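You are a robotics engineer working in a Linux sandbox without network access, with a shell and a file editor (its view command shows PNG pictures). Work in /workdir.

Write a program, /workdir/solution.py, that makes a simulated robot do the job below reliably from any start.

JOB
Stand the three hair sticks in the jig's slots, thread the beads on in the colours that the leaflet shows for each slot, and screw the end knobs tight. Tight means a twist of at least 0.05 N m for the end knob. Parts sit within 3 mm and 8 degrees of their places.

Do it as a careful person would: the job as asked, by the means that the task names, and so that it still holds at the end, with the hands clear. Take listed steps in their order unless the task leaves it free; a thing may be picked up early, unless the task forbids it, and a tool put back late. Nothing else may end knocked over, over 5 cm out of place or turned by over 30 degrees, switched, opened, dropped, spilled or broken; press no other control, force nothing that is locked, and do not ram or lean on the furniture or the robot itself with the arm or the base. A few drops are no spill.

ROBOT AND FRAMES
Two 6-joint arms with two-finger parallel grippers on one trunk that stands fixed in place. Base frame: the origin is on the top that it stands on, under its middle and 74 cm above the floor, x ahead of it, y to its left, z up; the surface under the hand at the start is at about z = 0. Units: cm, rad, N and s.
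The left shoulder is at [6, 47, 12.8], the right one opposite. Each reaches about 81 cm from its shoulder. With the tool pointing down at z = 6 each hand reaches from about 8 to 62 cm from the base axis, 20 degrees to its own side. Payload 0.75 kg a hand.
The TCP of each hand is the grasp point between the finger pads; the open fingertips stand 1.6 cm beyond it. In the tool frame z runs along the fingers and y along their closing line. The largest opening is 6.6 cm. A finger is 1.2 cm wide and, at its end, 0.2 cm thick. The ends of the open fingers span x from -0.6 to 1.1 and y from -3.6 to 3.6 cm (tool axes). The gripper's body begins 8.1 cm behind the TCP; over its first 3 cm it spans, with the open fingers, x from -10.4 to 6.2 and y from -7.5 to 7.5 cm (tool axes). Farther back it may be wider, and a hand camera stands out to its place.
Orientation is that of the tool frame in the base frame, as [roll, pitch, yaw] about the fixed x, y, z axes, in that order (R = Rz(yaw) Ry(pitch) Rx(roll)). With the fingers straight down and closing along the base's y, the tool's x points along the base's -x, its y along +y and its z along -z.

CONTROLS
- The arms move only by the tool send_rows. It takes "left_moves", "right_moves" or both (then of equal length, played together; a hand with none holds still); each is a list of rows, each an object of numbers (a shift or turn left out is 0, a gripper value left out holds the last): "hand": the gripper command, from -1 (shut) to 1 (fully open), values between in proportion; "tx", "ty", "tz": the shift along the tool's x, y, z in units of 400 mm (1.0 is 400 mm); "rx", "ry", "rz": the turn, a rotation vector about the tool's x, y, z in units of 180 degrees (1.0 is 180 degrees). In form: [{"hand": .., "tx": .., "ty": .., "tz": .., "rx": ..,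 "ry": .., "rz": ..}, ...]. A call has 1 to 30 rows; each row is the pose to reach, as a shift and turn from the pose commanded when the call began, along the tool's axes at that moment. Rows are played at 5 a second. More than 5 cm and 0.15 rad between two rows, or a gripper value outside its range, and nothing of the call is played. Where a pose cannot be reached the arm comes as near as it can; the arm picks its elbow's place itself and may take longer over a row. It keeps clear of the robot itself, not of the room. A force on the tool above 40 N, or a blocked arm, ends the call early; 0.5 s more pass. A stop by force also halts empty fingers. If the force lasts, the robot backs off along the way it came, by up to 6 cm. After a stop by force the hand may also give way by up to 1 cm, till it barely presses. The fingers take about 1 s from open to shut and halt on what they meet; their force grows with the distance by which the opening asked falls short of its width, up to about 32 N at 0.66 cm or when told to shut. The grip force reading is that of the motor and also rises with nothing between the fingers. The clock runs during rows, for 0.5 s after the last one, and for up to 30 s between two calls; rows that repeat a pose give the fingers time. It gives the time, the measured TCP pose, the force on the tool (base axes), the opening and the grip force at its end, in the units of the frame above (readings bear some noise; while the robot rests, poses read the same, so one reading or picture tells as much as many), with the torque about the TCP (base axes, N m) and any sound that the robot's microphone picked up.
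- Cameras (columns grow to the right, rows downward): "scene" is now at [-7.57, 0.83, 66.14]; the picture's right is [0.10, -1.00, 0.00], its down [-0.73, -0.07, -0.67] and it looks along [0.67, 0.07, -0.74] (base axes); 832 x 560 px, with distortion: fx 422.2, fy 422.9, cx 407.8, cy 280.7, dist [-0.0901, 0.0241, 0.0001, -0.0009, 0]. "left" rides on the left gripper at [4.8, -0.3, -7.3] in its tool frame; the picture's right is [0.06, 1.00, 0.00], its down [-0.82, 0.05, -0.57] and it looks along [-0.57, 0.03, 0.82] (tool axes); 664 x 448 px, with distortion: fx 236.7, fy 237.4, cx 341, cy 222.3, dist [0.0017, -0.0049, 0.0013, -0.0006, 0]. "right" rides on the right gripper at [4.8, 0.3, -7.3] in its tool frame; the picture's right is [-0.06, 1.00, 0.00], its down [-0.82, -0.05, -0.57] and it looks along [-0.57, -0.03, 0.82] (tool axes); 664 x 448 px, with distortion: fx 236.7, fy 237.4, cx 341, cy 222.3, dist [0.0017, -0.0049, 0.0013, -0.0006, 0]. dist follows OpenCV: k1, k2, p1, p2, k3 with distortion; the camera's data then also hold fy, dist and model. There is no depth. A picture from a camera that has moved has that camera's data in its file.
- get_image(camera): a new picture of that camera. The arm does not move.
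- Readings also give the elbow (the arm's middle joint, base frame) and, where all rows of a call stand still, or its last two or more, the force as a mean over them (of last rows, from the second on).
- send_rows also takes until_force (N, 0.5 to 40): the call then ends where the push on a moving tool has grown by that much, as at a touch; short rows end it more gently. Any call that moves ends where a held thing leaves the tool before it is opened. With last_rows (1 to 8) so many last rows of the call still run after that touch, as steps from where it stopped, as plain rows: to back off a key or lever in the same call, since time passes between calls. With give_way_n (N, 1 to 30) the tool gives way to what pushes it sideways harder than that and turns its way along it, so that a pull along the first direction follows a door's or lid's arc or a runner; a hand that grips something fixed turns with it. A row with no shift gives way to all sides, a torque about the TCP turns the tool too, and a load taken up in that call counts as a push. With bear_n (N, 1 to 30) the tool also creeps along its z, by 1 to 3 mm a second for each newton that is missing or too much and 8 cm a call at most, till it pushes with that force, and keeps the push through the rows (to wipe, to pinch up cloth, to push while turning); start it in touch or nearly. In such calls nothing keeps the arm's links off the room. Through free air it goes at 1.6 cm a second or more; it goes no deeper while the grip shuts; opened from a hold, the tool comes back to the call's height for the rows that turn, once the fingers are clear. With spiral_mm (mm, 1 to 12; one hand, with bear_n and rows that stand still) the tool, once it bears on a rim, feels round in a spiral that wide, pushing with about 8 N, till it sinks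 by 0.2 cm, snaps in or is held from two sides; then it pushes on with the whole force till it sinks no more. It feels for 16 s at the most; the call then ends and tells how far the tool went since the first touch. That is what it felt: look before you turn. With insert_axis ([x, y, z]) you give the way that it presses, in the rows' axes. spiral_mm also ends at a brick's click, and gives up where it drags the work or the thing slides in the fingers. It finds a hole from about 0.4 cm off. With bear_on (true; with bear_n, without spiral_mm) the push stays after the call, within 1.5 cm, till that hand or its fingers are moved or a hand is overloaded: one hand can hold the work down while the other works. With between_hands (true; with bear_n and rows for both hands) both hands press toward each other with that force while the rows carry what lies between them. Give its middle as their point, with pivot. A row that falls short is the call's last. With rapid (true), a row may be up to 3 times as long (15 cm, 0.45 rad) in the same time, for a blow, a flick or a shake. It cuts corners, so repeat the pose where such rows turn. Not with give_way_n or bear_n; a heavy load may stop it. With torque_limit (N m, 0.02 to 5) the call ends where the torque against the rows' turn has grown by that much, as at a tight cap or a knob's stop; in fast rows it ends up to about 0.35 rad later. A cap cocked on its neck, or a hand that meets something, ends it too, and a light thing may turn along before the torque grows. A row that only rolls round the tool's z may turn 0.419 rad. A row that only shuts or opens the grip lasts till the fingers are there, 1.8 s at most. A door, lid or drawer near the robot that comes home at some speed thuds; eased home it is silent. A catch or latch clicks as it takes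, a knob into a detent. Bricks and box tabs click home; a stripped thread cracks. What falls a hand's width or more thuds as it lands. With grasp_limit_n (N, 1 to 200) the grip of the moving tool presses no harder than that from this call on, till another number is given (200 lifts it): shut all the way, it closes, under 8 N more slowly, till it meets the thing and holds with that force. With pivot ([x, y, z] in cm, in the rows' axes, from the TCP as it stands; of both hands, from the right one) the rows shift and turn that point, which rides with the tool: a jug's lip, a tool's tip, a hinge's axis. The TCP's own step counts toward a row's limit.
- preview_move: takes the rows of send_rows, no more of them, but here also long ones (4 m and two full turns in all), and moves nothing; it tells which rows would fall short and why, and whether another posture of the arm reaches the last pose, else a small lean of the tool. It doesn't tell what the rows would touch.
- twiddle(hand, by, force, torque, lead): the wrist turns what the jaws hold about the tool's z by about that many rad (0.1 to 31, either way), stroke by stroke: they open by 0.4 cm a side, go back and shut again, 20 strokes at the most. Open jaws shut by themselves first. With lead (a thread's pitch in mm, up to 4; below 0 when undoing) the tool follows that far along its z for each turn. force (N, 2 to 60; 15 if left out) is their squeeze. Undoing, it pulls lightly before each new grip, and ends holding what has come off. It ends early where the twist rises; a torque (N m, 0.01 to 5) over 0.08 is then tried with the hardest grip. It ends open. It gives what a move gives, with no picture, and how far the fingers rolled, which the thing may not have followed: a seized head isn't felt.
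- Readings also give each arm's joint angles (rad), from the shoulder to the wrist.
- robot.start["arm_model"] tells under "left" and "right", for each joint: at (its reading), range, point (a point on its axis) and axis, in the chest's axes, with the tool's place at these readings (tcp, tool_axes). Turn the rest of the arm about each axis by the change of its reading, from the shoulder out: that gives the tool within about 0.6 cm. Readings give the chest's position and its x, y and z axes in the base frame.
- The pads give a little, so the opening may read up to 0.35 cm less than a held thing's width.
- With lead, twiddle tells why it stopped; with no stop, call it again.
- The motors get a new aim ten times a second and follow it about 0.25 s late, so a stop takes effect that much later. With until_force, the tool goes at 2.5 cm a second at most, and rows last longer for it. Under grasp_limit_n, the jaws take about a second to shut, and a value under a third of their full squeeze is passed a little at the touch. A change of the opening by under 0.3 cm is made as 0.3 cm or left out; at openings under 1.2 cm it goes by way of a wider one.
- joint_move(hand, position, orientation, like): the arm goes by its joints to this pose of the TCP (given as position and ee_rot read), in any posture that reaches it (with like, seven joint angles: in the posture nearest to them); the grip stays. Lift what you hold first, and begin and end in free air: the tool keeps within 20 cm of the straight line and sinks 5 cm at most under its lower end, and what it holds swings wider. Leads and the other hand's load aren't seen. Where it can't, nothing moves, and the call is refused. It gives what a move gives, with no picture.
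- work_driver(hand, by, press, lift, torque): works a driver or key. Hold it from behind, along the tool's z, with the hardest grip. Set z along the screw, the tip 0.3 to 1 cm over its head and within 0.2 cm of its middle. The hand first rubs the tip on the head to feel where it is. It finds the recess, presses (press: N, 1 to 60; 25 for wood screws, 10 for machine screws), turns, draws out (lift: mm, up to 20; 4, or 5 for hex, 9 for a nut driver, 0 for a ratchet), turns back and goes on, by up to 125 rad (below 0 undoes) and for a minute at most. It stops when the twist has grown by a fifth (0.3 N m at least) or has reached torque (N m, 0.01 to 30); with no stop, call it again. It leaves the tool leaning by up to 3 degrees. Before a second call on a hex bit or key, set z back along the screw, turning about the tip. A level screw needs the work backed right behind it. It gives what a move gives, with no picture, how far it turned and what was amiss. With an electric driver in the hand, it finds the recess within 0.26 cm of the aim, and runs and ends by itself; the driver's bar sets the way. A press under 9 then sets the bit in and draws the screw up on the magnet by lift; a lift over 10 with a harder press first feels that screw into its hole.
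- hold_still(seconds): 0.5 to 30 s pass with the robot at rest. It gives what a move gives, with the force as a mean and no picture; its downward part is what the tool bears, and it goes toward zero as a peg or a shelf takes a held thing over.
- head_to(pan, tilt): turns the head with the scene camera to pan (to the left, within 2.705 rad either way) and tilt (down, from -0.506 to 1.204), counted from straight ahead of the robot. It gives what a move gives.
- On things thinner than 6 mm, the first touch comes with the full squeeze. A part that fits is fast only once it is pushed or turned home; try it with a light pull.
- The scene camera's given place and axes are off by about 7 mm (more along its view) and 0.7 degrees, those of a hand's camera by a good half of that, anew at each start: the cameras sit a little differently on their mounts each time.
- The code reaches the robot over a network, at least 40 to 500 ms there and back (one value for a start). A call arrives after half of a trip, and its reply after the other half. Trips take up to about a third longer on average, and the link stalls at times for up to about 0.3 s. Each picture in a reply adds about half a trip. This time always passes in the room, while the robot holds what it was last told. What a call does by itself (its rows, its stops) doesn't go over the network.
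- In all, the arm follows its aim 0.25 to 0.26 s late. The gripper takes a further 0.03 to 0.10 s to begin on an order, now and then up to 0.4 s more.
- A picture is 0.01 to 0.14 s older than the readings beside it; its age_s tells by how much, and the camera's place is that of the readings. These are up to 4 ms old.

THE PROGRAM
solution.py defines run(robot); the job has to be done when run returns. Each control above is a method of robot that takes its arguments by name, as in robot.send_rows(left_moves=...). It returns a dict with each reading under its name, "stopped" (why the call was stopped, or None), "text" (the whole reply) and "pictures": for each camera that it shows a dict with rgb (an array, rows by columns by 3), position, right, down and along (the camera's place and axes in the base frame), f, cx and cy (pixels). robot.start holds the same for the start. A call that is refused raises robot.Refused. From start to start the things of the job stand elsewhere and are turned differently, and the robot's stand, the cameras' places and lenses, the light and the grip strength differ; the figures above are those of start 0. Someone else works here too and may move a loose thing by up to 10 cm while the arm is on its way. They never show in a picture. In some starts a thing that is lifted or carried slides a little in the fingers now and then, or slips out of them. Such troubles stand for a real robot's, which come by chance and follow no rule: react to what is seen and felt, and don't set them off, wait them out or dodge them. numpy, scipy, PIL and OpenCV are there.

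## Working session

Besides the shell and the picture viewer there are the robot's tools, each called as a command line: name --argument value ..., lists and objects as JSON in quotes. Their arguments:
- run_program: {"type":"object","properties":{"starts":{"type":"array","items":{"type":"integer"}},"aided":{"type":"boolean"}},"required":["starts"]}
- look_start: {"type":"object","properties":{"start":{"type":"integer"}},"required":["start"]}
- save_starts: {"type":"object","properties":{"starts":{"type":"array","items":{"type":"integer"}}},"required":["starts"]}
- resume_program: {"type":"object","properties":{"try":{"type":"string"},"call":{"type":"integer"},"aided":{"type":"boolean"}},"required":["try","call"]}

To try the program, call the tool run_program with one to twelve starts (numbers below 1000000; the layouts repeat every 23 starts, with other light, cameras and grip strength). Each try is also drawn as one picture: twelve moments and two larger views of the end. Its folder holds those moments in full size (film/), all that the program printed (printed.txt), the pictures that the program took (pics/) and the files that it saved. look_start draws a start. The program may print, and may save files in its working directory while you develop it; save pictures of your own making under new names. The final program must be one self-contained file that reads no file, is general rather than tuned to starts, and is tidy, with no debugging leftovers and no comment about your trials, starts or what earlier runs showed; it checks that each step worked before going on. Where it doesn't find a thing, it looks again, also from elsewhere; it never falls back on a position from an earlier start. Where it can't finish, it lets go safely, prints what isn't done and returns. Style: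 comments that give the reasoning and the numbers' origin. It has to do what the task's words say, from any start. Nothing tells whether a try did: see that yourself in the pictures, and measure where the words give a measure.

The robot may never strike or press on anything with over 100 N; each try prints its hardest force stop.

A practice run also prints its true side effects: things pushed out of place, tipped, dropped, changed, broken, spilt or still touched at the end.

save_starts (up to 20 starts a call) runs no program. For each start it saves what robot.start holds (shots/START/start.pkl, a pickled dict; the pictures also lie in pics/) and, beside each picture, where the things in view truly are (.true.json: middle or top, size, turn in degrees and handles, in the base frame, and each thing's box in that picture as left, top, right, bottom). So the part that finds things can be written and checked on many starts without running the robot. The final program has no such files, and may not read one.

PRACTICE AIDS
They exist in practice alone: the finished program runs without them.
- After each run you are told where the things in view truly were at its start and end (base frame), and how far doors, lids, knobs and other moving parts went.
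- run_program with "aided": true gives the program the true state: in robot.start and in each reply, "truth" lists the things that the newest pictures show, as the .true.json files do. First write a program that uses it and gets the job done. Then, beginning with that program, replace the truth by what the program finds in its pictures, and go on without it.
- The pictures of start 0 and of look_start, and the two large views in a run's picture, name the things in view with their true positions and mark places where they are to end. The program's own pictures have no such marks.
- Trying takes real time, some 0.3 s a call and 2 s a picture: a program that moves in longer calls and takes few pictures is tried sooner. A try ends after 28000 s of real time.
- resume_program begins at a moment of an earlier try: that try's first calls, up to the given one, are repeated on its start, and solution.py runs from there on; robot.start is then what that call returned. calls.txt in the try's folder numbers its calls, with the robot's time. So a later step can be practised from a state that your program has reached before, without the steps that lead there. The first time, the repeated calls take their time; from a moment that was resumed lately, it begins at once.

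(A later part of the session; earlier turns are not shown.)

```bash
cd /workdir; cat src/s5_calib.py src/s6_room.py src/s7_job.py
```

```text
# ---------------------------------------------------------------- calibration

def fit_mount(arm, view):
    """Finds the camera's true place on the hand from the fingers' edges (stated error: 4 mm, 0.4 deg)."""
    given = inverse(arm.chain(arm.q)[2]) @ view.camera

    def beside_dark(colours):
        return ndimage.minimum_filter1d(colours.max(2), 7, axis=1) < 90

    fit = Fit(finger_edges(arm.width), [(view, given)], np.eye(4), [0.45] * 3 + [0.003] * 3,
              (35, 8, 3, 1.5), beside_dark)
    arm.mount = inverse(fit.frame) @ given
    return fit.support > 0.85


def lock_on_jig(view, jig, spread, tries=3):
    """Fits the jig from a rough pose; spread is (cm across the view, cm along it, rad)."""
    for _ in range(tries):
        pivot = pose(swing(UP, view.camera[:3, 3] - jig[:3, 3]), jig[:3, 3] + 3 * UP)
        reach = np.clip(3 * spread[0] * view.focal[0] / norm(view.camera[:3, 3] - jig[:3, 3]), 6, 20)
        fit = Fit(jig_edges, [(view, view.camera)], jig, np.repeat(spread, (2, 1, 3)), (reach, 5, 3, 1.5), pivot=pivot)
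        if fit.support > 0.8 and fit.count > 90:
            return fit
    return None


def search_jig(view, near):
    """With the joints' zeros still unknown the camera may be some cm off, also in height."""
    given, (x, y), found = view.camera, near[:2, 3], []
    for lift in (0, -1.2, 1.2, -2.4, 2.4, -3.6, 3.6):
        view.camera = moved(given, lift * UP)
        score, jig = find_jig(view, (x - 14, x + 14, y - 16, y + 16), heading(near[:, 0]) + np.radians(range(-12, 13, 3)))
        found.append((score, moved(jig, -lift * UP)))
    view.camera = given
    for _, jig in sorted(found, key=lambda item: -item[0])[:3]:
        fit = lock_on_jig(view, jig, (0.3, 1.0, 0.05))
        if fit:
            return fit
    return None


class Calibration:
    """Works out an arm's joint zeros from its camera's views of the jig."""

    # Spreads of the joint zeros (stated: 2 to 6 deg at the hand), of the arm's place (the head
    # camera's error) and of what the fingers' edges leave open about the camera's place.
    SPREAD = np.r_[[0.035] * 6, 1.5, 1.5, 0.05, [0.05] * 3, [0.006] * 3]

    def __init__(self, arm, jig):
        self.arm, self.jig, self.mount = arm, jig, arm.mount
        self.values, self.sightings = np.zeros(15), []

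    def add(self, view):
        fit = lock_on_jig(view, self.jig, (0.5, 0.7, 0.02) if len(self.sightings) > 2 else (1, 1, 0.04))
        fit = fit or search_jig(view, self.jig)
        if fit:
            fit = Fit(jig_edges, [(view, view.camera)], fit.frame, [2] * 3 + [0.05] * 3, (1.5, 1.5))
            # No posture fits the model better than about half a millimetre and 0.15 deg.
            covariance = np.linalg.inv(fit.information) / 4 + np.diag([0.06] * 3 + [0.003] * 3) ** 2
            root = np.linalg.cholesky(np.linalg.inv(covariance)).T
            self.sightings.append((view.q, inverse(view.camera) @ fit.frame, root))
            self.solve()
        return bool(fit)

    def use(self, values):
        tips = pose(position=(0, 0, FINGERTIP))
        self.arm.zero, self.arm.shift = values[:6], values[6:9]
        self.arm.mount = tips @ nudge(values[9:]) @ inverse(tips) @ self.mount

    def errors(self, values):
        self.use(values)
        arm, errors = self.arm, [values / self.SPREAD]
        for q, seen, root in self.sightings:
            errors.append(root @ six_of(inverse(arm.tool(q) @ arm.mount @ seen) @ self.jig))
        return np.concatenate(errors)

    def solve(self):
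        self.values = least_squares(self.errors, self.values, x_scale=self.SPREAD, loss="soft_l1",
                                    f_scale=2, max_nfev=12).x
        misfit = norm(self.errors(self.values)[15:].reshape(-1, 6))
        if len(misfit) > 4 and misfit.max() > 8:        # a view that locked on the wrong edges
            del self.sightings[misfit.argmax()]
            self.solve()


# ---------------------------------------------------------------- keeping clear of things

def box_points(frame, half, gap=0.8):
    """Points on the top and the sides of a box that stands on the table (half depth, half length, top)."""
    axes = [np.linspace(low, high, int((high - low) / gap) + 2) for low, high in zip(np.multiply(half, [-1, -1, 0]), half)]
    grid = np.stack(np.meshgrid(*axes), -1).reshape(-1, 3)
    return apply(frame, grid[(np.abs(grid) > np.subtract(half, 1e-6)).any(1)])


def post_points(x, y, radius, top):
    count = max(6, int(8 * radius))
    return np.vstack([ring(radius, z, count) for z in np.linspace(top, 0.3, int(top / 0.7) + 2)]) + [x, y, 0]


def hand_boxes(opening, load=None):
    """The hand as boxes (x0, x1, y0, y1, z0, z1) in the tool frame; its body is padded by 0.6 cm."""
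    body = np.array([(-3.3, 3.3, -7.5, 7.5, -11.3, -8.1),       # the fingers' rail
                     (3.0, 6.4, -1.4, 1.4, -9.2, -6.6),         # the camera
                     (-10.6, -3.0, -2.3, 2.3, -14.5, -8.8),     # the box opposite
                     (-3.0, 3.0, -3.0, 3.0, -23.0, -11.3)]) + np.tile([-0.6, 0.6], 3)
    boxes = list(body) + ([] if load is None else [load])
    for front, back in zip((1.6, 0.8, 0, -1.2, -2.6, -4), (0.8, 0, -1.2, -2.6, -4, -8.1)):
        rise = FINGERTIP - back
        x = max(-0.2 - 0.37 * rise, -3.2), 3.1 if back < -4 else 0.8 + 0.2 * rise
        outer = opening / 2 + min(0.2 + 0.43 * rise, 2.7)
        boxes += [(*x, opening / 2, outer, back, front), (*x, -outer, -opening / 2, back, front)]
    return np.array(boxes)


def segment_distance(points, a, b):
    share = np.clip((points - a) @ (b - a) / ((b - a) @ (b - a)), 0, 1)
    return norm(points - a - share[:, None] * (b - a))


class Room:
    """What stands on the table, as named point clouds, and ways round it."""

    def __init__(self, arms):
        self.things = {}
        # Each arm's foot plate and turret, and the head's post; only the hands can meet these.
        self.robot = np.vstack([post_points(*arm.shoulder[:2], radius, top) for arm in arms
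                                for radius, top in ((11, 1.5), (7.5, 9), (6, 17))] + [post_points(-3, 0, 5, 30)])

    def clearance(self, arm, path, opening, load=None, without=()):
        """The least gap along the path, up to 5 cm. The fingertips may come down to the table."""
        things = np.vstack([cloud for name, cloud in self.things.items() if name not in without] + [[(0, 0, 999)]])
        points, tall = np.vstack([things, self.robot]), things[things[:, 2] > 4]
        boxes, least = hand_boxes(opening, load), 5.0
        middles, halves = (boxes[:, 1::2] + boxes[:, ::2]) / 2, (boxes[:, 1::2] - boxes[:, ::2]) / 2
        for q in path:
            _, joints, tool = arm.chain(q + arm.zero)
            tool, (elbow, wrist) = moved(tool, arm.shift), joints[[2, 4]] + arm.shift
            local = apply(inverse(tool), points)
            local = local[(np.abs(local[:, 0] + 2) < 14) & (np.abs(local[:, 1]) < 13) & (local[:, 2] < 17)]
            if len(local):
                least = min(least, norm(np.maximum(np.abs(local[:, None] - middles) - halves, 0)).min())
            lowest = apply(tool, middles)[:, 2] - halves @ np.abs(tool[2, :3])
            least = min(least, lowest[:4].min(), lowest[-6:].min(),
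                        segment_distance(tall, elbow, wrist).min() - 4,
                        segment_distance(tall, wrist + 12 * unit(elbow - wrist), wrist).min() - 6,
                        segment_distance(tall, arm.shoulder, elbow).min() - 4.5)
        return least

    @staticmethod
    def lift(arm, q, height):
        """The way up from q to a height, drawing in towards the shoulder where the reach ends."""
        path, tool = [q], arm.tool(q)
        while tool[2, 3] < height - 0.01:
            inwards = unit((arm.shoulder - tool[:3, 3]) * [1, 1, 0])
            for pull in (0, 0.5, 1, 2, -1):
                step = moved(tool, min(1.5, height - tool[2, 3]) * (UP + pull * inwards))
                q = arm.solve(step, path[-1])
                if q is not None:
                    break
            else:
                break
            path.append(q)
            tool = step
        return path

    def route(self, arm, goal, opening, load=None, without=(), margin=1.5):
        """Up, across and down to the readings goal, no higher than needed. None if there is no way."""
        def gap(path):
            return self.clearance(arm, path, opening, load, without)

        best, start_gap, goal_gap = (0.15, None), gap([arm.q]), gap([goal])
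        for height in (0, 9, 14, 20, 24, 28, 33):
            up, down = self.lift(arm, arm.q, height), self.lift(arm, goal, height)[::-1]
            count = int(np.abs((down[0] - up[-1]) * [50, 50, 35, 15, 15, 8]).max() / 1.5) + 2
            across = np.linspace(up[-1], down[0], count)
            if min(arm.tool(q)[2, 3] for q in across[::3]) < min(5, arm.tool()[2, 3], arm.tool(goal)[2, 3]) - 0.5:
                continue
            spare = min(gap(up) / min(margin, max(start_gap - 0.2, 0.05)), gap(down) / min(margin, max(goal_gap - 0.2, 0.05)),
                        gap(across) / margin)
            if spare > best[0]:
                best = spare, up + list(across) + down
            if spare >= 1:
                break
        return best[1] if best[0] > 0.4 else None


# ---------------------------------------------------------------- the job

CLEAR_ROW = 95          # the middle row of the part of a hand's picture that the fingers leave free


def note(*words):
    print(*words)


class Bench:
    """The robot at the table: looking, moving about, and learning where everything is."""

    def __init__(self, robot):
        self.robot = robot
        self.left, self.right = Arm(robot, "left"), Arm(robot, "right")
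        self.room = Room([self.left, self.right])
        self.gains = {"scene": 1, "left": 1, "right": 1}
        self.jig, self.calibrated, self.load = None, set(), None

    def look(self, arm=None):
        """A picture from a hand's camera, or from the head's."""
        name = arm.side if arm else "scene"
        view = View(self.robot.get_image(camera=name)["pictures"][name])
        view.image *= self.gains[name]
        if arm:
            view.q, view.camera = arm.q, arm.tool() @ arm.mount
            mask_fingers(view, arm.mount, arm.width)
        return view

    def travel(self, arm, goal, opening=None, without=(), margin=1.5):
        """Goes to a tool pose by a way that is clear of everything known."""
        q = arm.solve(goal)
        if not arm.in_step and self.room.clearance(arm, [arm.q], arm.width, self.load, without) > 2:
            arm.get_in_step()
        path = None if q is None else self.room.route(
            arm, q, max(arm.width, opening or 0), self.load, without, margin)
        if path is None:
            raise Trouble(f"no clear way for the {arm.side} hand to {goal[:3, 3].round(1)}")
        if not arm.follow(path, opening=opening):
            raise Trouble(f"the {arm.side} arm was stopped: {arm.reply['stopped']}")

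    def vantage(self, arm, target, distance, yaw=0.0, lean=0.0, margin=3.0):
        """A tool pose that shows target above the fingers, leaning over to it if it is far."""
        eye = arm.mount[:3, 3]
        sight = eye + distance * arm.mount[:3, :3] @ unit([0, (CLEAR_ROW - 224) / 237, 1])
        axis = unit(np.cross(np.subtract(target, arm.shoulder), UP))
        for angle in np.r_[np.arange(lean, 1.0, 0.07), np.arange(lean, -0.6, -0.07)]:
            rotation = turn(axis * angle) @ pointing_down((0, 0, 0), yaw)[:3, :3]
            tool = pose(rotation, target - rotation @ sight)
            q = arm.solve(tool)
            if q is not None and q[2] > LEAST_ELBOW + 0.15 and self.room.clearance(arm, [q], FULL_OPENING) > margin:
                return tool
        return None

    def look_at(self, arm, target, distance, yaw=0.0, lean=0.0, margin=3.0):
        tool = self.vantage(arm, target, distance, yaw, lean, margin)
        if tool is None:
            return None
        self.travel(arm, tool, FULL_OPENING, margin=margin)
        return self.look(arm)

    def park(self, arm):
        side = np.sign(arm.shoulder[1])
        self.travel(arm, pointing_down(arm.shoulder * [1, 1, 0] + ((14, 4, 30) if side > 0 else (18, 12, 28))))

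    def prepare(self):
        """Clears the head's view and finds the jig, the rack and the leaflets in it."""
        for arm in (self.left, self.right):
            if not fit_mount(arm, View(self.robot.start["pictures"][arm.side])):
                arm.mount = None
            arm.get_in_step()
            arm.follow(self.room.lift(arm, arm.q, 28))
            self.park(arm)
            if arm.mount is None:
                fit_mount(arm, View(self.robot.get_image(camera=arm.side)["pictures"][arm.side]))
        for pan, tilt in ((0.33, 0.95), (0.1, 0.9), (0.55, 0.9), (-0.3, 0.95)):
            self.robot.head_to(pan=pan, tilt=tilt)
            view = self.look()
            score, jig = find_jig(view, (12, 58, -25, 45), np.radians(range(-60, 61, 3)))
            fit = Fit(jig_edges, [(view, view.camera)], jig, [0.3, 0.3, 0, 0, 0, 0.03], (4, 2, 1.5))
            if score > 0.4 and fit.support > 0.6:
                break
        else:
            raise Trouble("the jig was not found")
        self.set_jig(fit.frame)
        self.gains["scene"] = white_balance(view, self.jig)
        view.image *= self.gains["scene"]
        self.leaflet = find_leaflet(view, self.jig @ flat(16, 0, 0)).frame
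        other = find_leaflet(view, self.jig @ flat(17, -55, 0)).frame
        card = on_sheet(*np.meshgrid(np.linspace(-0.5, 0.5, 28) * SHEET[0], np.linspace(0, 1, 20) * SHEET[1])).reshape(-1, 3)
        self.room.things["leaflets"] = np.vstack([apply(self.leaflet, card), apply(other, card)])
        score, self.rack = find_rack(view, (12, 58, -5, 56))
        note("rack", score, self.rack[:2, 3], heading(self.rack[:, 0]))
        self.room.things["rack"] = np.vstack([box_points(self.rack, (8.2, 3.2, 1.0)), box_points(self.rack, (7.4, 1.6, 5.6))])
        for k in range(3):
            self.put_stick(("racked", k), apply(self.rack, [(k - 1) * RACK_PITCH, 0, 0]))
        self.scene = view

    def put_stick(self, name, spot, radius=0.3, top=16.4):
        self.room.things[name] = np.vstack([post_points(*spot[:2], radius, top), post_points(*spot[:2], 0.7, 11.2)[:18]])

    def set_jig(self, frame):
        self.jig = flat(*frame[:2, 3], heading(frame[:, 0]))
        self.room.things["jig"] = np.vstack([box_points(self.jig, PLATE), box_points(self.jig, BLOCK)])

    def calibrate(self, arm, plan):
        """Views the jig from several postures (x, y by the jig, distance, yaw, lean)."""
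        calibration, views = Calibration(arm, self.jig), []
        for x, y, distance, yaw, lean in plan:
            view = self.look_at(arm, apply(self.jig, (x, y, 2)), distance, yaw, lean,
                                3.0 if calibration.sightings else 4.9)
            if view:
                views.append(view)
                note("jig view", calibration.add(view), arm.tool()[:3, 3])
        if len(calibration.sightings) < 3:
            raise Trouble(f"the {arm.side} camera did not find the jig")
        note("calibrated", np.degrees(arm.zero), calibration.values[6:], calibration.errors(calibration.values)[15:].std())
        for view in views:
            view.camera = arm.tool(view.q) @ arm.mount
        self.gains[arm.side] = np.median([white_balance(view, self.jig) for view in views], 0)
        for view in views:
            view.image *= self.gains[arm.side]
        self.calibrated.add(arm)
        return views

    def drift(self, view):
        """The small correction that takes the arm's idea of the base frame to the jig's."""
        tcp = pose(position=(view.camera @ inverse(self.left.mount))[:3, 3])
        fit = Fit(jig_edges, [(view, view.camera)], self.jig, [0.2] * 3 + [0.005] * 3, (6, 3, 1.5, 1.5), pivot=tcp)
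        note("drift", fit.support, fit.count, six_of(inverse(tcp) @ self.jig @ inverse(fit.frame) @ tcp) * [10, 10, 10, 57, 57, 57])
        return self.jig @ inverse(fit.frame) if fit.support > 0.6 and fit.count > 60 else None


LEFT_PLAN = [(0, 0, 31, 0, 0), (0, 6, 27, -0.9, 0), (-1, 15, 28, 0, 0), (-1, 2, 25, -0.3, 0.35), (0, -13, 27, 0, 0),
             (0, -3, 25, 0.8, 0), (-1, 0, 20, 0, 0)]
```

```bash
cd /workdir; cat src/s8_sticks.py src/s9_parts.py; cat dev/harness.py
```

```text
class Sticks:
    def __init__(self, bench):
        self.bench, self.arm, self.room = bench, bench.left, bench.room

    def sight_racked(self, stick, spread):
        view = self.bench.look(self.arm)
        fit = Fit(solid_edges(BRASS_WORK, COLLAR_RIM), [(view, view.camera)], stick, spread,
                  (4 + 40 * spread[0], 5, 3, 1.5), brass_inside, stick @ pose(position=(0, 0, COLLAR)))
        note("racked", fit.support, fit.count, apply(fit.frame, (0, 0, COLLAR)), fit.frame[:3, 2])
        return fit

    def pick(self, k):
        bench, arm = self.bench, self.arm
        row = heading(bench.rack[:, 0])
        yaw = row - 0.25 * np.sign(row)
        stick = pose(position=apply(bench.rack, [(k - 1) * RACK_PITCH, 0, RACK_FLOOR]))

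        def above(height):
            return pointing_down(apply(stick, (0, 0, COLLAR)), yaw) @ pose(position=(-0.15, 0, -0.75 - height))

        bench.travel(arm, above(9), 2.8)
        stick = self.sight_racked(stick, [0.5, 0.5, 0.05, 0.04, 0.04, 0]).frame
        arm.go(above(8), speed=1)
        arm.go(above(3), speed=1.5)
        stick = self.sight_racked(stick, [0.15, 0.15, 0.12, 0.02, 0.02, 0]).frame
        arm.go(above(1), speed=0.7)
        arm.go(above(0), speed=0.5)
        held = inverse(arm.tool()) @ stick
        arm.grip(0, grasp_limit_n=15)
        note("grip", arm.width, arm.squeeze)
        del self.room.things["racked", k]
        arm.go(moved(arm.tool(), 6.5 * UP), speed=1.5, free=False)
        bench.load = (-1, 1, -1, 1, 0, COLLAR + 1)
        return moved(held, [0, -apply(held, (0, 0, COLLAR))[1], 0])

    def measure(self, held):
        bench, arm, views = self.bench, self.arm, []
        for x, y in ((-6.5, 7), (-3, 7), (1, 7), (4, 7)):
            bench.travel(arm, pointing_down(apply(bench.jig, (x, y, 19.5))))
            views.append((bench.look(arm), arm.mount))
        collar = pose(position=(0, 0, COLLAR))
        fit = Fit(solid_edges(BRASS_WORK, COLLAR_RIM, 3, True), views[-2:], held, [0.2, 0.1, 0.25, 0.04, 0.04, 0],
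                  (28, 10, 4, 2, 1.5), brass_inside, held @ collar)
        note("held", fit.support, apply(fit.frame, (0, 0, COLLAR)), fit.frame[:3, 3])
        fits = []
        for yaw in np.radians(range(0, 180, 15)):
            start = fit.frame @ flat(0, 0, yaw)
            fits.append(Fit(solid_edges(BRASS_WORK + [BLADE], COLLAR_RIM, 2, True), views, start,
                            [0.05, 0.05, 0.05, 0.01, 0.01, 0.15], (3, 2, 1.5), pivot=start @ collar))
        note([(round(np.degrees(heading((arm.tool() @ f.frame)[:, 1]))), round(f.good[f.points[:, 2] < 9].mean(), 2)) for f in fits])
        fit = max(fits, key=lambda f: f.good[f.points[:, 2] < 9].mean())
        note("held", fit.support, apply(fit.frame, (0, 0, COLLAR)), fit.frame[:3, 3])
        return fit.frame


def back(tool, distance):
    return tool @ pose(position=(0, 0, -distance))


class Parts:
    """Picks beads and knobs off the table and puts them on the sticks."""

    def __init__(self, bench):
        self.bench, self.room = bench, bench.room

    @staticmethod
    def grasp(part, yaw, tilt):
        """The tool pose with the part between the fingertips and these just clear of the table."""
        tool = pointing_down(part.frame[:3, 3], yaw, tilt)
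        # A knob has to sit on the wrist's axis to be turned; beads go to the middle of the pads.
        x = 0.0 if part.kind == "knob" and tilt == 0 else 0.3 + 0.25 * tilt
        corner = max((0.79 - x) * np.sin(tilt), (-0.19 - x) * np.sin(tilt))
        depth = (part.frame[2, 3] - (0.2 - 0.1 * abs(tilt)) - corner) / np.cos(tilt)
        return tool @ pose(position=(-x, 0, depth - FINGERTIP))

    def plan(self, arm, part, tilts):
        """The yaw and tilt that take an upright part with the most room and the least tilt."""
        period = 2 * np.pi / (part.sides or 24)
        first = wrap(heading(part.frame[:, 0]), period) if part.sides else 0
        outward = heading(part.frame[:3, 3] - arm.shoulder)
        best = 0, None
        for tilt in tilts:
            for yaw in wrap(first + period * np.arange(part.sides or 24)):
                cost = abs(tilt) + 0.1 * abs(wrap(yaw - outward))
                if 2 - cost < best[0]:
                    continue
                tool = self.grasp(part, yaw, tilt)
                path = [arm.solve(back(tool, distance)) for distance in (0, 3, 6)]
                if all(q is not None for q in path):
                    gap = self.room.clearance(arm, path, part.width + 1.2, without=[part])
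                    if gap > 0.25 and 1 + min(gap, 1) - cost > best[0]:
                        best = 1 + min(gap, 1) - cost, (yaw, tilt)
        return best[1]

    def sight(self, arm, part, spread):
        view = self.bench.look(arm)
        fit = Fit(part.edges(), [(view, view.camera)], part.frame,
                  [spread, spread, 0.1, 0, 0, 0.5 * spread * bool(part.sides)], (4 + 30 * spread, 4, 2, 1.5))
        note("sight", part.kind, fit.support, fit.count, fit.frame[:3, 3] - part.frame[:3, 3])
        part.frame = fit.frame
        return fit.support > 0.6

    def pick(self, arm, part, tilts):
        bench, opening = self.bench, part.width + 1.2
        yaw, tilt = self.plan(arm, part, tilts)
        bench.travel(arm, back(self.grasp(part, yaw, tilt), 6), opening)
        self.sight(arm, part, 0.4)
        yaw, tilt = self.plan(arm, part, [tilt])
        arm.go(back(self.grasp(part, yaw, tilt), 5), speed=1)
        arm.go(back(self.grasp(part, yaw, tilt), 2.5), speed=1.2)
        self.sight(arm, part, 0.1)
        if part.sides:
            yaw += wrap(heading(part.frame[:, 0]) - yaw, 2 * np.pi / part.sides)
        tool = self.grasp(part, yaw, tilt)
        arm.reach(back(tool, 1.1), 0.2)
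        arm.reach(tool, (0.1, 0.2, 0.13), 0.4)
        note("at grasp", arm.miss(tool))
        held = inverse(arm.tool()) @ part.frame
        arm.grip(0, grasp_limit_n=15)
        note("grip", arm.width, arm.squeeze)
        del self.room.things[part]
        part.frame = pose(held[:3, :3], held[:3, 3] * [1, 0, 1])
        arm.go(back(arm.tool(), 3), speed=1.5, free=False)
        bench.load = (-0.8, 1.4, -1, 1, 0, 2)

    def sight_held(self, arm, view, part):
        """Fits the part between the fingers and blanks it for whatever is looked for next."""
        pivot = pose(position=part.frame[:3, 3])
        fit = Fit(part.edges(True), [(view, arm.mount)], part.frame, [0.15, 0.05, 0.1, 0.03, 0.06, 0.05],
                  (10, 4, 2, 1.5), pivot=pivot)
        note("held", fit.support, fit.count, fit.frame[:3, 3], fit.frame[:3, 3] - part.frame[:3, 3], fit.frame[:3, 2])
        part.frame = fit.frame
        pixels = view.project(part.outline * 1.15, inverse(arm.mount) @ fit.frame)
        cv2.fillConvexPoly(view.free, cv2.convexHull(np.int32(pixels)), 0)

    def sight_pin(self, view, stick, beads):
        """The stick leans a little in its slot, so the pin is found afresh for every part."""
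        bare = 10.3 + BEAD * beads
        pieces = [BRASS_WORK[0], lathe((0.182, bare), (0.182, 14.93))] if beads < 4 else [
            lathe((0.19, bare), (0.19, 15.36), (0.08, STICK_LENGTH))]
        fit = Fit(solid_edges(pieces, spacing=1.0), [(view, view.camera)], stick, [0.1, 0.1, 0.01, 0.02, 0.02, 0],
                  (16, 6, 2, 1.5), brass_inside)
        note("pin", fit.support, fit.count, apply(inverse(stick) @ fit.frame, (0, 0, STICK_LENGTH)), fit.frame[:3, 2])
        return fit.frame

    def over_pin(self, part, stick, height):
        """The tool pose that holds the part's foot on the pin's line, height above its tip."""
        level = pointing_down((0, 0, 0), heading(self.bench.jig[:, 0]))[:3, :3]
        rotation = swing(level @ part.frame[:3, 2], stick[:3, 2]) @ level
        return pose(rotation, apply(stick, (0, 0, STICK_LENGTH + height)) - rotation @ apply(part.frame, (0, 0, -0.6)))

    def aim(self, part, slot, beads):
        bench, arm = self.bench, self.bench.left
        stick = bench.jig @ flat(0, SLOTS[slot], 0, 1.2)
        bench.travel(arm, self.over_pin(part, stick, 4))
        arm.reach(self.over_pin(part, stick, 2.8), 0.15)
        view = bench.look(arm)
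        self.sight_held(arm, view, part)
        stick = self.sight_pin(view, stick, beads)
        arm.go(self.over_pin(part, stick, 1.5), speed=0.6)
        arm.reach(self.over_pin(part, stick, 0.45), (0.07, 0.07, 0.2), 0.4)
        note("aimed", arm.miss(self.over_pin(part, stick, 0.45)))
        return stick
exec(open('/workdir/dev/lib.py').read())
import os,time,traceback,copy
LOG=[]; T0=time.time(); QUIET=False
def fmt(w):
    if isinstance(w,(float,np.floating)): return '%.2f'%w
    if isinstance(w,(list,tuple)): return '['+' '.join(fmt(x) for x in w)+']'
    return str(w)
def note(*words):
    line='%d| '%len(LOG)+' '.join(fmt(w) for w in words)
    if QUIET is not None:
        with open(NOTES,'a') as f: f.write(line+'\n')
    else: print(line)
NOTES='notes.txt'
def strip(r):
    r=dict(r)
    if 'pictures' in r: r['pictures']={k:{a:b for a,b in p.items() if a!='rgb'} for k,p in r['pictures'].items()}
    return r
def load_log(run):
    start,log=pickle.load(open(f'/workdir/runs/{run}/log.pkl','rb')); return start,log
class Done(BaseException): pass
class Tape:
    """Replays the first calls of an earlier run, then goes live; logs everything."""
    def __init__(s,robot,run=None,upto=10**9):
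        s.robot=robot; s.old=[]; s.truth=[]
        if run: s.start,s.old=load_log(run); s.old=s.old[:upto]
        else: s.start=robot.start
        s.Refused=getattr(robot,'Refused',KeyError)
    def __getattr__(s,name):
        def call(**kw):
            if len(LOG)<len(s.old):
                n,k,r,jpg=s.old[len(LOG)]
                if n!=name: print('REPLAY MISMATCH',len(LOG),n,name); raise Done()
                LOG.append((n,k,r,jpg)); r=copy.deepcopy(r)
                for c,f in jpg.items(): r['pictures'][c]['rgb']=cv2.imdecode(f,1)
            else:
                if s.robot is None: raise Done()
                r=getattr(s.robot,name)(**kw)
                LOG.append((name,kw,strip(r),{c:cv2.imencode('.png',np.asarray(p['rgb']),[cv2.IMWRITE_PNG_COMPRESSION,1])[1] for c,p in r.get('pictures',{}).items()}))
                if r.get('stopped'): note('STOPPED',name,r['stopped'])
            if r.get('truth'): s.truth=r['truth']
            return r
        return call
def near_truth(tape,p,word=''):
    c=[t for t in tape.truth if word in t['name']]
    if not c: return None
    t=min(c,key=lambda t:norm(np.subtract(t['centre'],p))); return t['name'],t['centre'],t['yaw'],t['tilt'],t['foot_top_z']
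def harness(robot,main,run=None,upto=10**9):
    tape=Tape(robot,run,upto)
    try: main(tape)
    except Done: pass
    except Exception: print(traceback.format_exc()[-900:])
    finally:
        if robot is not None: pickle.dump((tape.start,LOG),open('log.pkl','wb')); print('calls',len(LOG),'cpu',round(time.process_time()))
import io
class _P(pickle.Pickler):
    def persistent_id(s,o):
        if isinstance(o,Tape): return 'TAPE'
        if isinstance(o,type) and globals().get(o.__name__) is o: return o.__name__
class _U(pickle.Unpickler):
    def persistent_load(s,n): return s.tape if n=='TAPE' else globals()[n]
BASE=[0]
def checkpoint(obj,folder='.'):
    n=BASE[0]+len(LOG)
    with open(f'{folder}/cp{n}.pkl','wb') as f: _P(f).dump(obj)
    note('checkpoint',n)
def restore(tape,run,n):
    u=_U(open(f'/workdir/runs/{run}/cp{n}.pkl','rb')); u.tape=tape; BASE[0]=n
    return u.load()
def views_of(run):
    """(index, camera, picture dict with rgb) of a logged run"""
    for i,(n,k,r,jpg) in enumerate(load_log(run)[1]):
        for c,f in jpg.items(): yield i,c,dict(r['pictures'][c],rgb=cv2.imdecode(f,1))
```

```bash
cd /workdir; for f in dev/lib.py dev/x2.py dev/x3.py dev/x4.py dev/x5.py dev/x6.py dev/x7.py dev/x8.py dev/g4.py dev/g6.py; do echo "#### $f"; cat $f; done; ls runs runs/008* shots; cat runs/008*/notes.txt | cut -c1-200 | head -70
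```

```text
#### dev/lib.py
import sys,glob,pickle,json
for f in sorted(glob.glob('/workdir/src/s*.py')): exec(compile(open(f).read(),f,'exec'))
np.set_printoptions(precision=2, suppress=True, linewidth=170)
def draw(v,layers,s=3,box=None,gamma=1.,text=None):
    H,W=v.image.shape[:2]
    x0,y0,x1,y1=map(int,box if box is not None else (0,0,W,H))
    src=np.pad((255*np.clip(v.image/255,0,1)**gamma).astype(np.uint8),((200,200),(200,200),(0,0)))
    im=cv2.resize(src[y0+200:y1+200,x0+200:x1+200,::-1].copy(),None,fx=s,fy=s,interpolation=cv2.INTER_CUBIC)
    for U,c in zip(layers,[(0,255,0),(0,0,255),(255,0,255),(255,255,0)]):
        for u in np.reshape(U,(-1,2)):
            if np.all(np.abs(u)<5000): cv2.circle(im,(int((u[0]-x0+.5)*s),int((u[1]-y0+.5)*s)),1,c,-1)
    if text: cv2.putText(im,text,(2,12),0,.45,(0,255,255),1)
    return im
def sheet(ims,cols,path='/workdir/v/a.png'):
    h=max(i.shape[0] for i in ims); w=max(i.shape[1] for i in ims)
    ims=[np.pad(i,((0,h-i.shape[0]),(0,w-i.shape[1]),(0,0))) for i in ims]
    while len(ims)%cols: ims.append(np.zeros_like(ims[0]))
    cv2.imwrite(path,np.vstack([np.hstack(ims[k:k+cols]) for k in range(0,len(ims),cols)]))
class Start:
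    def __init__(s,start): s.start=start
def revive(d):
    v=View.__new__(View); v.__dict__.update(d); return v
def true_jig(J): return flat(33 if J[0,3]<35.5 else 38,17 if J[1,3]<19.5 else 22,0)
def fit_geometry(make,g,S,free,spreads,reaches=(3,2,1.5,1.5),gs=.1):
    """S: list of [view, frame_in_cam]; make(g)->(pieces,rims)"""
    g=np.array(g,float); g0=g.copy()
    def dist(cloud,v,F,px):
        p=v.project(cloud,F); h=p[cv2.convexHull(np.float32(p),returnPoints=False).ravel()]
        o=unit((np.roll(h,-1,0)-h)[:,::-1]*[1,-1]); return (px@o.T-(h*o).sum(1)).max(1)
    def clouds(g): p,r=make(g); return p+[x[0] for x in r]
    for reach in reaches:
        M=[]
        for v,F in S:
            P,uv,n=solid_edges(*make(g),held=True)(v,F); o,c,s=v.profiles(uv,n,reach); off,s=nearest_edges(o,s,reach)
            lab=np.argmin([np.abs(dist(c,v,F,uv)) for c in clouds(g)],0); M.append((uv+off[:,None]*n,lab,s/np.hypot(s,15)))
        def res(z):
            g1=g.copy(); g1[free]=z[:len(free)]; C=clouds(g1); o=[(g1-g0)/gs]
            for i,((v,F),(px,lab,w)) in enumerate(zip(S,M)):
                x=z[len(free)+6*i:][:6]; o.append(x/(np.array(spreads[i])+1e-4)*.3); d=np.zeros(len(px))
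                for k,c in enumerate(C):
                    if (lab==k).any(): d[lab==k]=dist(c,v,F@nudge(x),px[lab==k])
                o.append(d*w)
            return np.concatenate(o)
        s=least_squares(res,np.r_[g[free],np.zeros(6*len(S))],loss='cauchy',f_scale=reach/4,x_scale='jac',max_nfev=15,diff_step=None)
        g[free]=s.x[:len(free)]
        for i in range(len(S)): S[i][1]=S[i][1]@nudge(s.x[len(free)+6*i:][:6])
        print(g.round(3).tolist(),np.median(np.abs(s.fun)).round(2))
    return g
def pic(run,n,cam):
    p=json.load(open(f'/workdir/runs/{run}/pics/{n:03d}_{cam}.json')); p['rgb']=cv2.imread(f'/workdir/runs/{run}/pics/{n:03d}_{cam}.png')[...,::-1].copy(); return View(p)
#### dev/x2.py
exec(open('/workdir/dev/harness.py').read())
def main(robot):
    b=Bench(robot); b.prepare(); b.calibrate(b.left,LEFT_PLAN); S=Sticks(b); arm=b.left
    for k in range(3):
        held=S.pick(k); held=S.measure(held); T=arm.tool()@held; note('truth',near_truth(robot,apply(T,(0,0,7.75)),'stick'),apply(T,(0,0,7.75)))
        slot=b.jig@flat(0,SLOTS[2-k],0,BLOCK[2])
        if (slot@inverse(held))[:3,1]@b.jig[:3,1]<0: held=held@flat(0,0,np.pi)
        goal=lambda h:moved(slot,h*UP)@inverse(held)
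        b.travel(arm,goal(2.5)); arm.go(goal(1.5),speed=.5); D=b.drift(b.look(arm)); D=np.eye(4) if D is None else D
        for h in (.8,.3,-.3,-1,-2,-3,-4,-4.6,-5):
            arm.go(inverse(D)@goal(h),speed=.5,free=h>0); T=inverse(slot)@D@arm.tool()@held
            if h in(.3,-1,-4,-5): b.look(arm); tr=near_truth(robot,apply(slot,(0,0,7.75+h)),'stick')
            else: tr=''
            note(h,T[:3,3],np.degrees(turn_vector(T)),arm.reply['left_force'],tr)
        arm.grip(2.6); b.look(arm); note(near_truth(robot,apply(slot,(0,0,3)),'stick'))
        b.load=None; arm.go(moved(arm.tool(),9*UP),speed=2); b.put_stick(('stood',k),slot[:3,3]); b.look(arm)
def run(robot): harness(robot,main)
#### dev/x3.py
exec(open('/workdir/dev/harness.py').read())
def main(robot):
    b=restore(robot,'008_start0',134); arm=b.left; del b.room.things['stood',1]
    b.put_stick(('racked',1),(33.5,40.6))
    tj=true_jig(b.jig); M=b.jig@inverse(tj)
    parts=[('green',(36.2,2.2),155),('blue',(32.2,32.1),19),('pink',(28.4,-2.7),0),('knob',(31.8,-1.7),0),('white',(45.8,31.3),0),('yellow',(41.8,9.2),0)]
    for name,(x,y),yaw in parts: b.room.things[name]=post_points(*apply(M,(x,y,0))[:2],.8,1.3)
    out=[]
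    for name,(x,y),yaw in parts:
        p=apply(M,(x,y,.6)); period={'green':np.pi/2,'blue':np.pi/3}.get(name,.3)
        best=None
        for k in range(-3,4):
            a=wrap(np.radians(yaw),period)+k*period
            g=pointing_down(p,a)@pose(position=(0 if name=='knob' else -.25,0,-1.22)); q=arm.solve(g)
            if q is None or abs(a)>1.7: continue
            c=min(b.room.clearance(arm,[q],3.0,None,[name]),1)-.1*abs(a+.4)
            if best is None or c>best[0]: best=c,g,a
        note(name,best and (best[0],best[2]))
        if not best: continue
        g=best[1]; up=lambda h:g@pose(position=(0,0,-h))
        b.travel(arm,up(7),3.0); V=[b.look(arm)]
        arm.go(up(6),speed=1); arm.go(up(3),speed=1.5); V.append(b.look(arm))
        arm.go(up(1),speed=.7); arm.go(up(0),speed=.5); V.append(b.look(arm)); T=arm.tool()
        arm.grip(0,grasp_limit_n=15); note('grip',arm.width,arm.squeeze,T[:3,3]-g[:3,3]); V.append(b.look(arm))
        arm.go(up(3),speed=1); V.append(b.look(arm)); note(arm.width,near_truth(robot,apply(M,(x,y,3.6))))
        arm.go(up(1),speed=.7); arm.go(up(.1),speed=.5); arm.grip(3.0); arm.go(up(5),speed=1.5); V.append(b.look(arm)); note(near_truth(robot,p))
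        out.append((name,p,yaw,V,T))
    b.out=out; checkpoint(b)
def run(robot): harness(robot,main)
#### dev/x4.py
exec(open('/workdir/dev/harness.py').read())
def from_truth(robot,b):
    M=b.jig@inverse(true_jig(b.jig)); parts=[]
    for t in robot.truth:
        k=t['name'].split()[0].replace('end','knob')
        if k in SHAPES and t['centre'][2]<1:
            p=Part(k,M@flat(*t['centre'][:2],np.radians(t['yaw']),.6)); parts.append(p); b.room.things[p]=post_points(*p.frame[:2,3],.8,1.3)
    return parts
def main(robot):
    b=restore(robot,'009_start0',236); arm=b.left; del b.out
    for n in SHAPES: del b.room.things[n]
    b.look(); parts=from_truth(robot,b); P=Parts(b); slot=0
    for n,(kind,x,y) in enumerate([('green',40.5,14),('white',45.8,31.4),('blue',32.5,31.8),('pink',28.2,-2.7),('knob',31.6,-1.6)]):
        part=min(parts,key=lambda p:norm(p.frame[:2,3]-(x,y))); P.pick(arm,part,[0])
        stick=P.aim(part,slot,n); b.look(arm); at=apply(stick,(0,0,15.5)); note(near_truth(robot,at,'' if n else 'bead'),near_truth(robot,at,'stick'))
        if kind=='knob': b.part=part; b.stick=stick; checkpoint(b); break
        seat=-5.2+1.2*n+.1
        for h in [h for h in (-.3,-1.3,-3) if h>seat+.3]+[seat]:
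            g=P.over_pin(part,stick,h); arm.go(g,speed=.4,free=False); b.look(arm); note(h,arm.miss(g),arm.reply['left_force'],near_truth(robot,at+h*UP+.6*UP,kind))
        arm.grip(2.6); b.load=None; arm.go(P.over_pin(part,stick,3),speed=1.5); b.look(arm); note(near_truth(robot,at+h*UP+.6*UP,kind))
def run(robot): harness(robot,main)
#### dev/x5.py
exec(open('/workdir/dev/harness.py').read())
def tr(robot,p):
    return [(t['name'][:5],t['centre'],t['yaw'],t['tilt']) for t in robot.truth if norm(np.subtract(t['centre'],p)[:2])<1.2 and (t['centre'][2]>15 or 'stick' in t['name'])]
def main(robot):
    b=restore(robot,'010_start0',359); arm=b.left; P=Parts(b); part,stick=b.part,b.stick; at=apply(stick,(0,0,15.5))
    for h in (0.1,-.15,-.35,-.55):
        g=P.over_pin(part,stick,h); arm.go(g,speed=.3,free=False); b.look(arm); note(h,arm.miss(g),arm.reply['left_force'],tr(robot,at))
    checkpoint(b)
    for k in range(5):
        arm.read(robot.twiddle(hand='left',by=9.0,force=15,torque=0.07,lead=0.7)); t=arm.reply['text']; note(t[t.find('head pan'):]); note(arm.miss(g),arm.width,arm.reply['left_force'],arm.reply['left_ft_torque'],arm.q[5],arm.reply['time_s']); b.look(arm); note(tr(robot,at))
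    note([k for k in arm.reply])
def run(robot): harness(robot,main)
#### dev/x6.py
exec(open('/workdir/dev/harness.py').read())
def tr(robot,p):
    return [(t['name'][:5],t['foot_top_z'][0],t['yaw'],t['centre'][:2] if 'knob' in t['name'] else '') for t in robot.truth if norm(np.subtract(t['centre'],p)[:2])<1.2 and (t['centre'][2]>15 or 'stick' in t['name'])]
def roll(arm,to,step=.3,hold=1,**o):
    n=int(abs(to-arm.command[5])/step)+1
    return arm.send([np.r_[arm.command[:5],a] for a in list(np.linspace(arm.command[5],to,n+1)[1:])+[to]*hold],**o)
def main(robot):
    b=restore(robot,'011_start0',367); arm=b.left; P=Parts(b); part,stick=b.part,b.stick; at=apply(stick,(0,0,15.5))
    def log(s):
        b.look(arm); note(s,arm.q[5],round(1000*(arm.q[5]-arm.command[5])),arm.tool()[:3,3]-at,arm.width,arm.squeeze,arm.reply['left_force'],arm.reply['left_ft_torque'][2],tr(robot,at))
    log('start')
    roll(arm,-2.8,torque_limit=.04); log('first')
    for k in range(7):
        arm.grip(2.4); roll(arm,2.8,.4)
        g=pose(arm.tool()[:3,:3],at+UP*(1.6-.5+.4)); arm.go(moved(g,.5*UP),speed=.5); arm.reach(g,.08,.3)
        arm.grip(0,grasp_limit_n=200); log('gripped')
        done=roll(arm,0,.2,torque_limit=.04); log('half')
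        done=done and roll(arm,-2.8,.2,torque_limit=.04); log('turned')
        if not done: break
    checkpoint(b)
    for k in range(10):
        roll(arm,arm.command[5]-.06); log('step')
    for k in range(16):
        roll(arm,arm.command[5]+.06); log('undo')
def run(robot): harness(robot,main)
#### dev/x7.py
exec(open('/workdir/dev/harness.py').read())
def tr(robot,p):
    return [(t['name'][:5],t['foot_top_z'][0],t['yaw'],t['centre'][:2] if 'stick' not in t['name'] else '') for t in robot.truth if norm(np.subtract(t['centre'],p)[:2])<1.4 and (t['centre'][2]>15 or 'stick' in t['name'])]
def roll(arm,to,step=.3,hold=1,**o):
    n=int(abs(to-arm.command[5])/step)+1
    return arm.send([np.r_[arm.command[:5],a] for a in list(np.linspace(arm.command[5],to,n+1)[1:])+[to]*hold],**o)
def main(robot):
    b=restore(robot,'010_start0',359); arm=b.left; P=Parts(b); part,stick=b.part,b.stick; at=apply(stick,(0,0,15.5))
    def log(s):
        b.look(arm); note(s,arm.q[5],arm.tool()[:3,3]-at,arm.reply['left_force'],arm.reply['left_ft_torque'][2],tr(robot,at))
    for dx,dy in ((0,0),(.15,0),(-.15,0),(0,.2),(.25,0),(-.25,0),(0,-.3)):
        arm.go(P.over_pin(part,stick,4.2),speed=1); arm.reach(P.over_pin(part,stick,3.2),.15)
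        view=b.look(arm); P.sight_held(arm,view,part); stick=P.sight_pin(view,b.jig@flat(0,SLOTS[0],0,1.2),4)
        G=lambda h:moved(P.over_pin(part,stick,h),(dx,dy,0))
        arm.go(G(1.5),speed=.6); arm.reach(G(.45),(.06,.06,.2),.4); note('TRY',dx,dy,arm.miss(G(.45)))
        arm.go(G(-.4),speed=.25,free=False); log('pressed'); q5=arm.command[5]
        done=roll(arm,-2.8,.25,torque_limit=.04); log('turned')
        roll(arm,-2.8+0,.25); T=arm.tool(); arm.go(moved(T,UP),speed=.4,free=False); log('lifted')
        foot=[t[1] for t in tr(robot,at) if 'hair' in t[0]]
        if foot and foot[0]>1.6:
            arm.go(moved(T,.2*UP),speed=.4,free=False); roll(arm,q5+.5,.25,torque_limit=.04); log('undone'); arm.go(moved(arm.tool(),1.2*UP),speed=.4,free=False); log('pulled')
            foot=[t[1] for t in tr(robot,at) if 'hair' in t[0]]
            if foot and foot[0]>1.6: break
def run(robot): harness(robot,main)
#### dev/x8.py
exec(open('/workdir/dev/x7.py').read())
def main(robot):
    b=restore(robot,'013_start0',448); arm=b.left; P=Parts(b); part,stick=b.part,b.stick; at=apply(stick,(0,0,15.5))
    def log(s):
        t=arm.reply['text']; b.look(arm); note(s,arm.q[5],arm.width,arm.reply['left_ft_torque'][2],tr(robot,at),t[t.find('head pan')+30:][:80])
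    for lim in (.06,.06,.08,.08,.1,.1,.13):
        roll(arm,arm.command[5]+.25,.1); log('back')
        roll(arm,arm.command[5]-1.2,.05,torque_limit=lim); log(lim)
    for k in range(5):
        roll(arm,arm.command[5]-.3,.05); log('force')
def run(robot): harness(robot,main)
#### dev/g4.py
exec(open('/workdir/dev/harness.py').read())
ims=[]
for i,c,p in views_of(sys.argv[1]):
    if i+1 in eval(sys.argv[2]): ims.append(draw(View(p),[],3,(290,110,390,240),text=str(i+1)))
sheet(ims,5)
#### dev/g6.py
exec(open('/workdir/dev/lib.py').read())
import time
D=pickle.load(open('v/cal2.pkl','rb')); ims=[]
for s,d in D.items():
    J=d['J']; M=J@inverse(true_jig(J)); V=[revive(v) for v in d['left']]; sc=revive(d['scene'])
    g=np.median([white_balance(v,J) for v in V[:6]],0)
    for v in V: v.image=v.image*g
    sc.image=sc.image*white_balance(sc,J)
    card = on_sheet(*np.meshgrid(np.linspace(-0.5, 0.5, 28) * SHEET[0], np.linspace(0, 1, 20) * SHEET[1])).reshape(-1, 3)
    rack=find_rack(sc,(12,58,-5,56))[1]
    T=[box_points(J,PLATE),box_points(J,BLOCK),apply(find_leaflet(sc,J@flat(16,0,0)).frame,card),apply(find_leaflet(sc,J@flat(17,-55,0)).frame,card),box_points(rack,(8.2,3.2,1)),box_points(rack,(7.4,1.6,5.6))]+[post_points(*apply(rack,((k-1)*4.75,0,0))[:2],.5,16.4) for k in range(3)]
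    tr=[(n.split()[0].replace('end','knob'),apply(M,(x,y,z))) for n,x,y,z in d['truth'] if z<1]
    for label,views in (('all',V+[sc]),('scene',[sc])):
        t=time.time(); P=find_parts(views,T); out=[]; hit=set()
        for p in P:
            k=min(range(len(tr)),key=lambda k:norm(tr[k][1]-p.frame[:3,3])); e=norm(tr[k][1]-p.frame[:3,3])
            if e<1.2: hit.add(k); out+=['%s%s%.2f/%.1f'%(p.kind[0],'' if p.kind==tr[k][0] else '!'+tr[k][0],p.score,e)]*(int(p.kind!=tr[k][0] or p.score<.6))
            elif p.kind=='knob' and p.frame[1,3]>-9 and p.score>.6: out+=['K']
            elif len(out)<9: out+=['[%s %.2f %d,%d]'%(p.kind[0],p.score,*p.frame[:2,3])]
        print(s,label,' '.join(out),'MISSED',[(tr[k][0],tr[k][1][:2].round()) for k in range(len(tr)) if k not in hit],round(time.time()-t,1))
runs:
002_start2
003_start0
004_start0
005_start0
006_start1
006_start10
006_start11
006_start2
006_start3
006_start4
006_start7
006_start9
007_start1
008_start0
009_start0
010_start0
011_start0
012_start0
013_start0
014_start0
015_start0

runs/008_start0:
calls.txt
cp134.pkl
film
film.png
log.pkl
notes.txt
pics
printed.txt
solution.py

shots:
0
1
10
11
2
3
4
5
6
7
8
9
8| rack 0.75 [34.65 40.6 ] 0.03
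10| jig view True [35.36 17.6  24.75]
12| jig view True [34.24 22.12 21.56]
14| jig view True [33.86 32.48 22.61]
16| jig view True [29.63 23.29 19.18]
18| jig view True [33.31  5.15 21.04]
20| jig view True [34.49 15.41 19.66]
22| jig view True [34.32 17.49 14.64]
22| calibrated [ 1.22  0.24 -0.55  0.76  1.01 -2.08] [ 1.03  0.95 -0.01  0.02 -0.    0.01  0.   -0.01  0.  ] 0.70
24| racked 0.38 34 [30.01 40.51 10.61] [-0.04 -0.03  1.  ]
27| racked 0.54 86 [29.98 40.46 10.68] [-0.03 -0.02  1.  ]
30| grip 1.19 12.70
39| held 0.87 [-0.01 -0.01  0.43] [-0.44  0.29 10.21]
39| [[104 0.73] [123 0.78] [124 0.78] [126 0.79] [155 0.43] [176 0.42] [-171 0.44] [-144 0.75] [-141 0.67] [-117 0.69] [-100 0.74] [-95 0.72]]
39| held 0.88 [ 0.02 -0.01  0.38] [-0.53  0.31 10.16]
39| truth [hair stick [37.20 24.00 17.10] -53.00 3 [9.30 24.80]] [37.38 24.12 17.24]
42| drift 0.86 275 [ 0.05 -0.13 -0.19  0.01  0.04  0.09]
43| 0.80 [0.01 0.12 0.6 ] [0.26 0.05 0.16] [5.40 -6.60 1.70] 
45| 0.30 [ 0.12 -0.03  0.11] [-0.11 -0.19  0.08] [3.90 -4.60 1.40] [hair stick [33.10 11.10 13.30] -95.00 2 [5.50 21.10]]
46| -0.30 [-0.06  0.04 -0.45] [-0.11  0.01  0.15] [2.10 -2.40 2.50] 
48| -1 [-0.02  0.06 -1.01] [-0.07 -0.15  0.16] [1.20 -2.60 1.80] [hair stick [33.00 11.20 12.20] -95.00 1 [4.40 19.90]]
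49| -2 [ 0.07 -0.01 -1.73] [-0.39 -0.42  0.25] [1.50 -1.00 1.60] 
50| -3 [ 0.08 -0.05 -2.58] [-0.42 -0.46  0.27] [0.60 -0.50 2.30] 
52| -4 [ 0.1  -0.14 -3.57] [-0.57 -0.5   0.41] [1.70 -0.90 2.20] [hair stick [33.10 11.10 9.60] -94.00 1 [1.80 17.40]]
53| -4.60 [ 0.05 -0.05 -4.24] [-0.41 -0.47  0.3 ] [0.10 -0.90 5.50] 
55| -5 [ 0.15 -0.23 -4.34] [-0.73 -0.74  0.31] [-0.20 -1.00 9.60] [hair stick [33.10 11.10 9.00] -93.00 1 [1.20 16.70]]
57| [hair stick [33.10 11.10 9.00] -93.00 1 [1.20 16.70]]
61| racked 0.55 47 [34.55 40.81 10.59] [-0.02  0.02  1.  ]
64| racked 0.54 85 [34.56 40.78 10.62] [-0.02  0.03  1.  ]
67| grip 1.20 13.40
68| STOPPED send_rows stopped in row 7 (left hand): the held thing left the tool; the commanded pose is now the measured one
77| held 0.30 [ 0.15 -0.17  0.58] [ 0.05 -0.64 10.37]
77| [[103 0.10] [121 0.08] [139 0.11] [150 0.11] [166 0.07] [169 0.08] [-166 0.04] [-148 0.15] [-132 0.10] [-122 0.10] [-105 0.07] [-88 0.10]]
77| held 0.36 [ 0.17 -0.17  0.58] [ 0.09 -0.66 10.36]
77| truth [hair stick [33.10 11.10 9.00] -93.00 1 [1.20 16.70]] [37.33 23.75 16.84]
80| drift 0.93 240 [ 0.14 -0.36  0.19 -0.07 -0.08 -0.15]
81| 0.80 [ 0.08 -0.03  0.83] [-0.11 -0.22 -0.13] [-0.40 -0.20 1.60] 
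83| 0.30 [ 0.09 -0.09  0.35] [-0.04 -0.12  0.17] [0.40 0.00 1.40] [hair stick [33.10 11.10 9.00] -93.00 1 [1.20 16.70]]
84| -0.30 [-0.    0.04 -0.38] [0.21 0.19 0.13] [-0.40 -0.40 1.50] 
86| -1 [ 0.05  0.04 -1.  ] [ 0.01 -0.03 -0.2 ] [2.20 -2.10 1.50] [hair stick [33.10 11.10 9.00] -93.00 1 [1.20 16.70]]
87| -2 [ 0.02  0.02 -1.95] [-0.09 -0.1  -0.06] [0.30 -0.50 2.50] 
88| -3 [ 0.1  -0.07 -3.04] [-0.12 -0.16 -0.15] [0.80 -1.20 3.20] 
90| -4 [-0.01  0.06 -4.03] [0.17 0.08 0.27] [0.90 -0.20 0.90] [hair stick [33.10 11.10 9.00] -93.00 1 [1.20 16.70]]
91| -4.60 [-0.06  0.06 -4.63] [ 0.12  0.23 -0.23] [-0.60 0.00 1.50] 
93| -5 [-0.01 -0.01 -4.99] [-0.04  0.06 -0.22] [1.10 -0.50 1.70] [hair stick [33.10 11.10 9.00] -93.00 1 [1.20 16.70]]
95| [hair stick [33.10 11.10 9.00] -93.00 1 [1.20 16.70]]
99| racked 0.65 60 [39.57 40.67 10.6 ] [0.02 0.04 1.  ]
102| racked 0.75 127 [39.56 40.7  10.65] [0.04 0.04 1.  ]
105| grip 1.20 15.50
114| held 0.87 [0.11 0.01 0.55] [ 0.31 -0.66 10.32]
114| [[108 0.06] [114 0.07] [166 0.67] [169 0.78] [169 0.79] [170 0.78] [-151 0.70] [-150 0.70] [-150 0.70] [-149 0.67] [-111 0.10] [-91 0.10]]
114| held 0.88 [0.14 0.01 0.49] [ 0.2  -0.66 10.27]
114| truth [hair stick [37.00 23.80 16.70] -8.00 4 [8.90 24.50]] [37.22 23.82 16.84]
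117| drift 0.83 145 [ 0.04  0.14 -0.43 -0.04 -0.03  0.09]
118| 0.80 [0.04 0.04 0.91] [-0.22  0.03  0.16] [0.50 -0.30 1.30] 
120| 0.30 [-0.04  0.04  0.39] [0.02 0.26 0.11] [1.10 -0.20 0.80] [hair stick [33.00 22.70 13.60] -89.00 0 [5.80 21.40]]
121| -0.30 [-0.09 -0.09 -0.41] [-0.07  0.17  0.13] [0.90 -0.40 2.10] 
123| -1 [-0.05 -0.09 -1.03] [-0.15  0.03  0.15] [-0.20 -0.80 2.10] [hair stick [33.00 22.60 12.20] -89.00 1 [4.40 20.00]]
124| -2 [-0.07 -0.04 -2.01] [-0.09  0.04  0.  ] [-0.10 -0.90 1.60] 
125| -3 [-0.1  -0.05 -3.01] [-0.19  0.    0.14] [0.70 -1.00 1.90] 
127| -4 [-0.07 -0.03 -4.  ] [-0.07  0.02  0.05] [-0.70 -0.90 1.30] [hair stick [33.00 22.70 9.20] -89.00 1 [1.40 17.00]]
128| -4.60 [ 0.04 -0.08 -4.28] [-0.27 -0.14 -0.06] [-0.90 -0.20 12.00] 
130| -5 [ 0.15 -0.2  -4.47] [-0.48 -0.49  0.19] [-1.20 1.60 11.80] [hair stick [33.10 22.70 9.00] -90.00 2 [1.20 16.70]]
132| [hair stick [33.10 22.70 9.00] -90.00 2 [1.20 16.70]]
```

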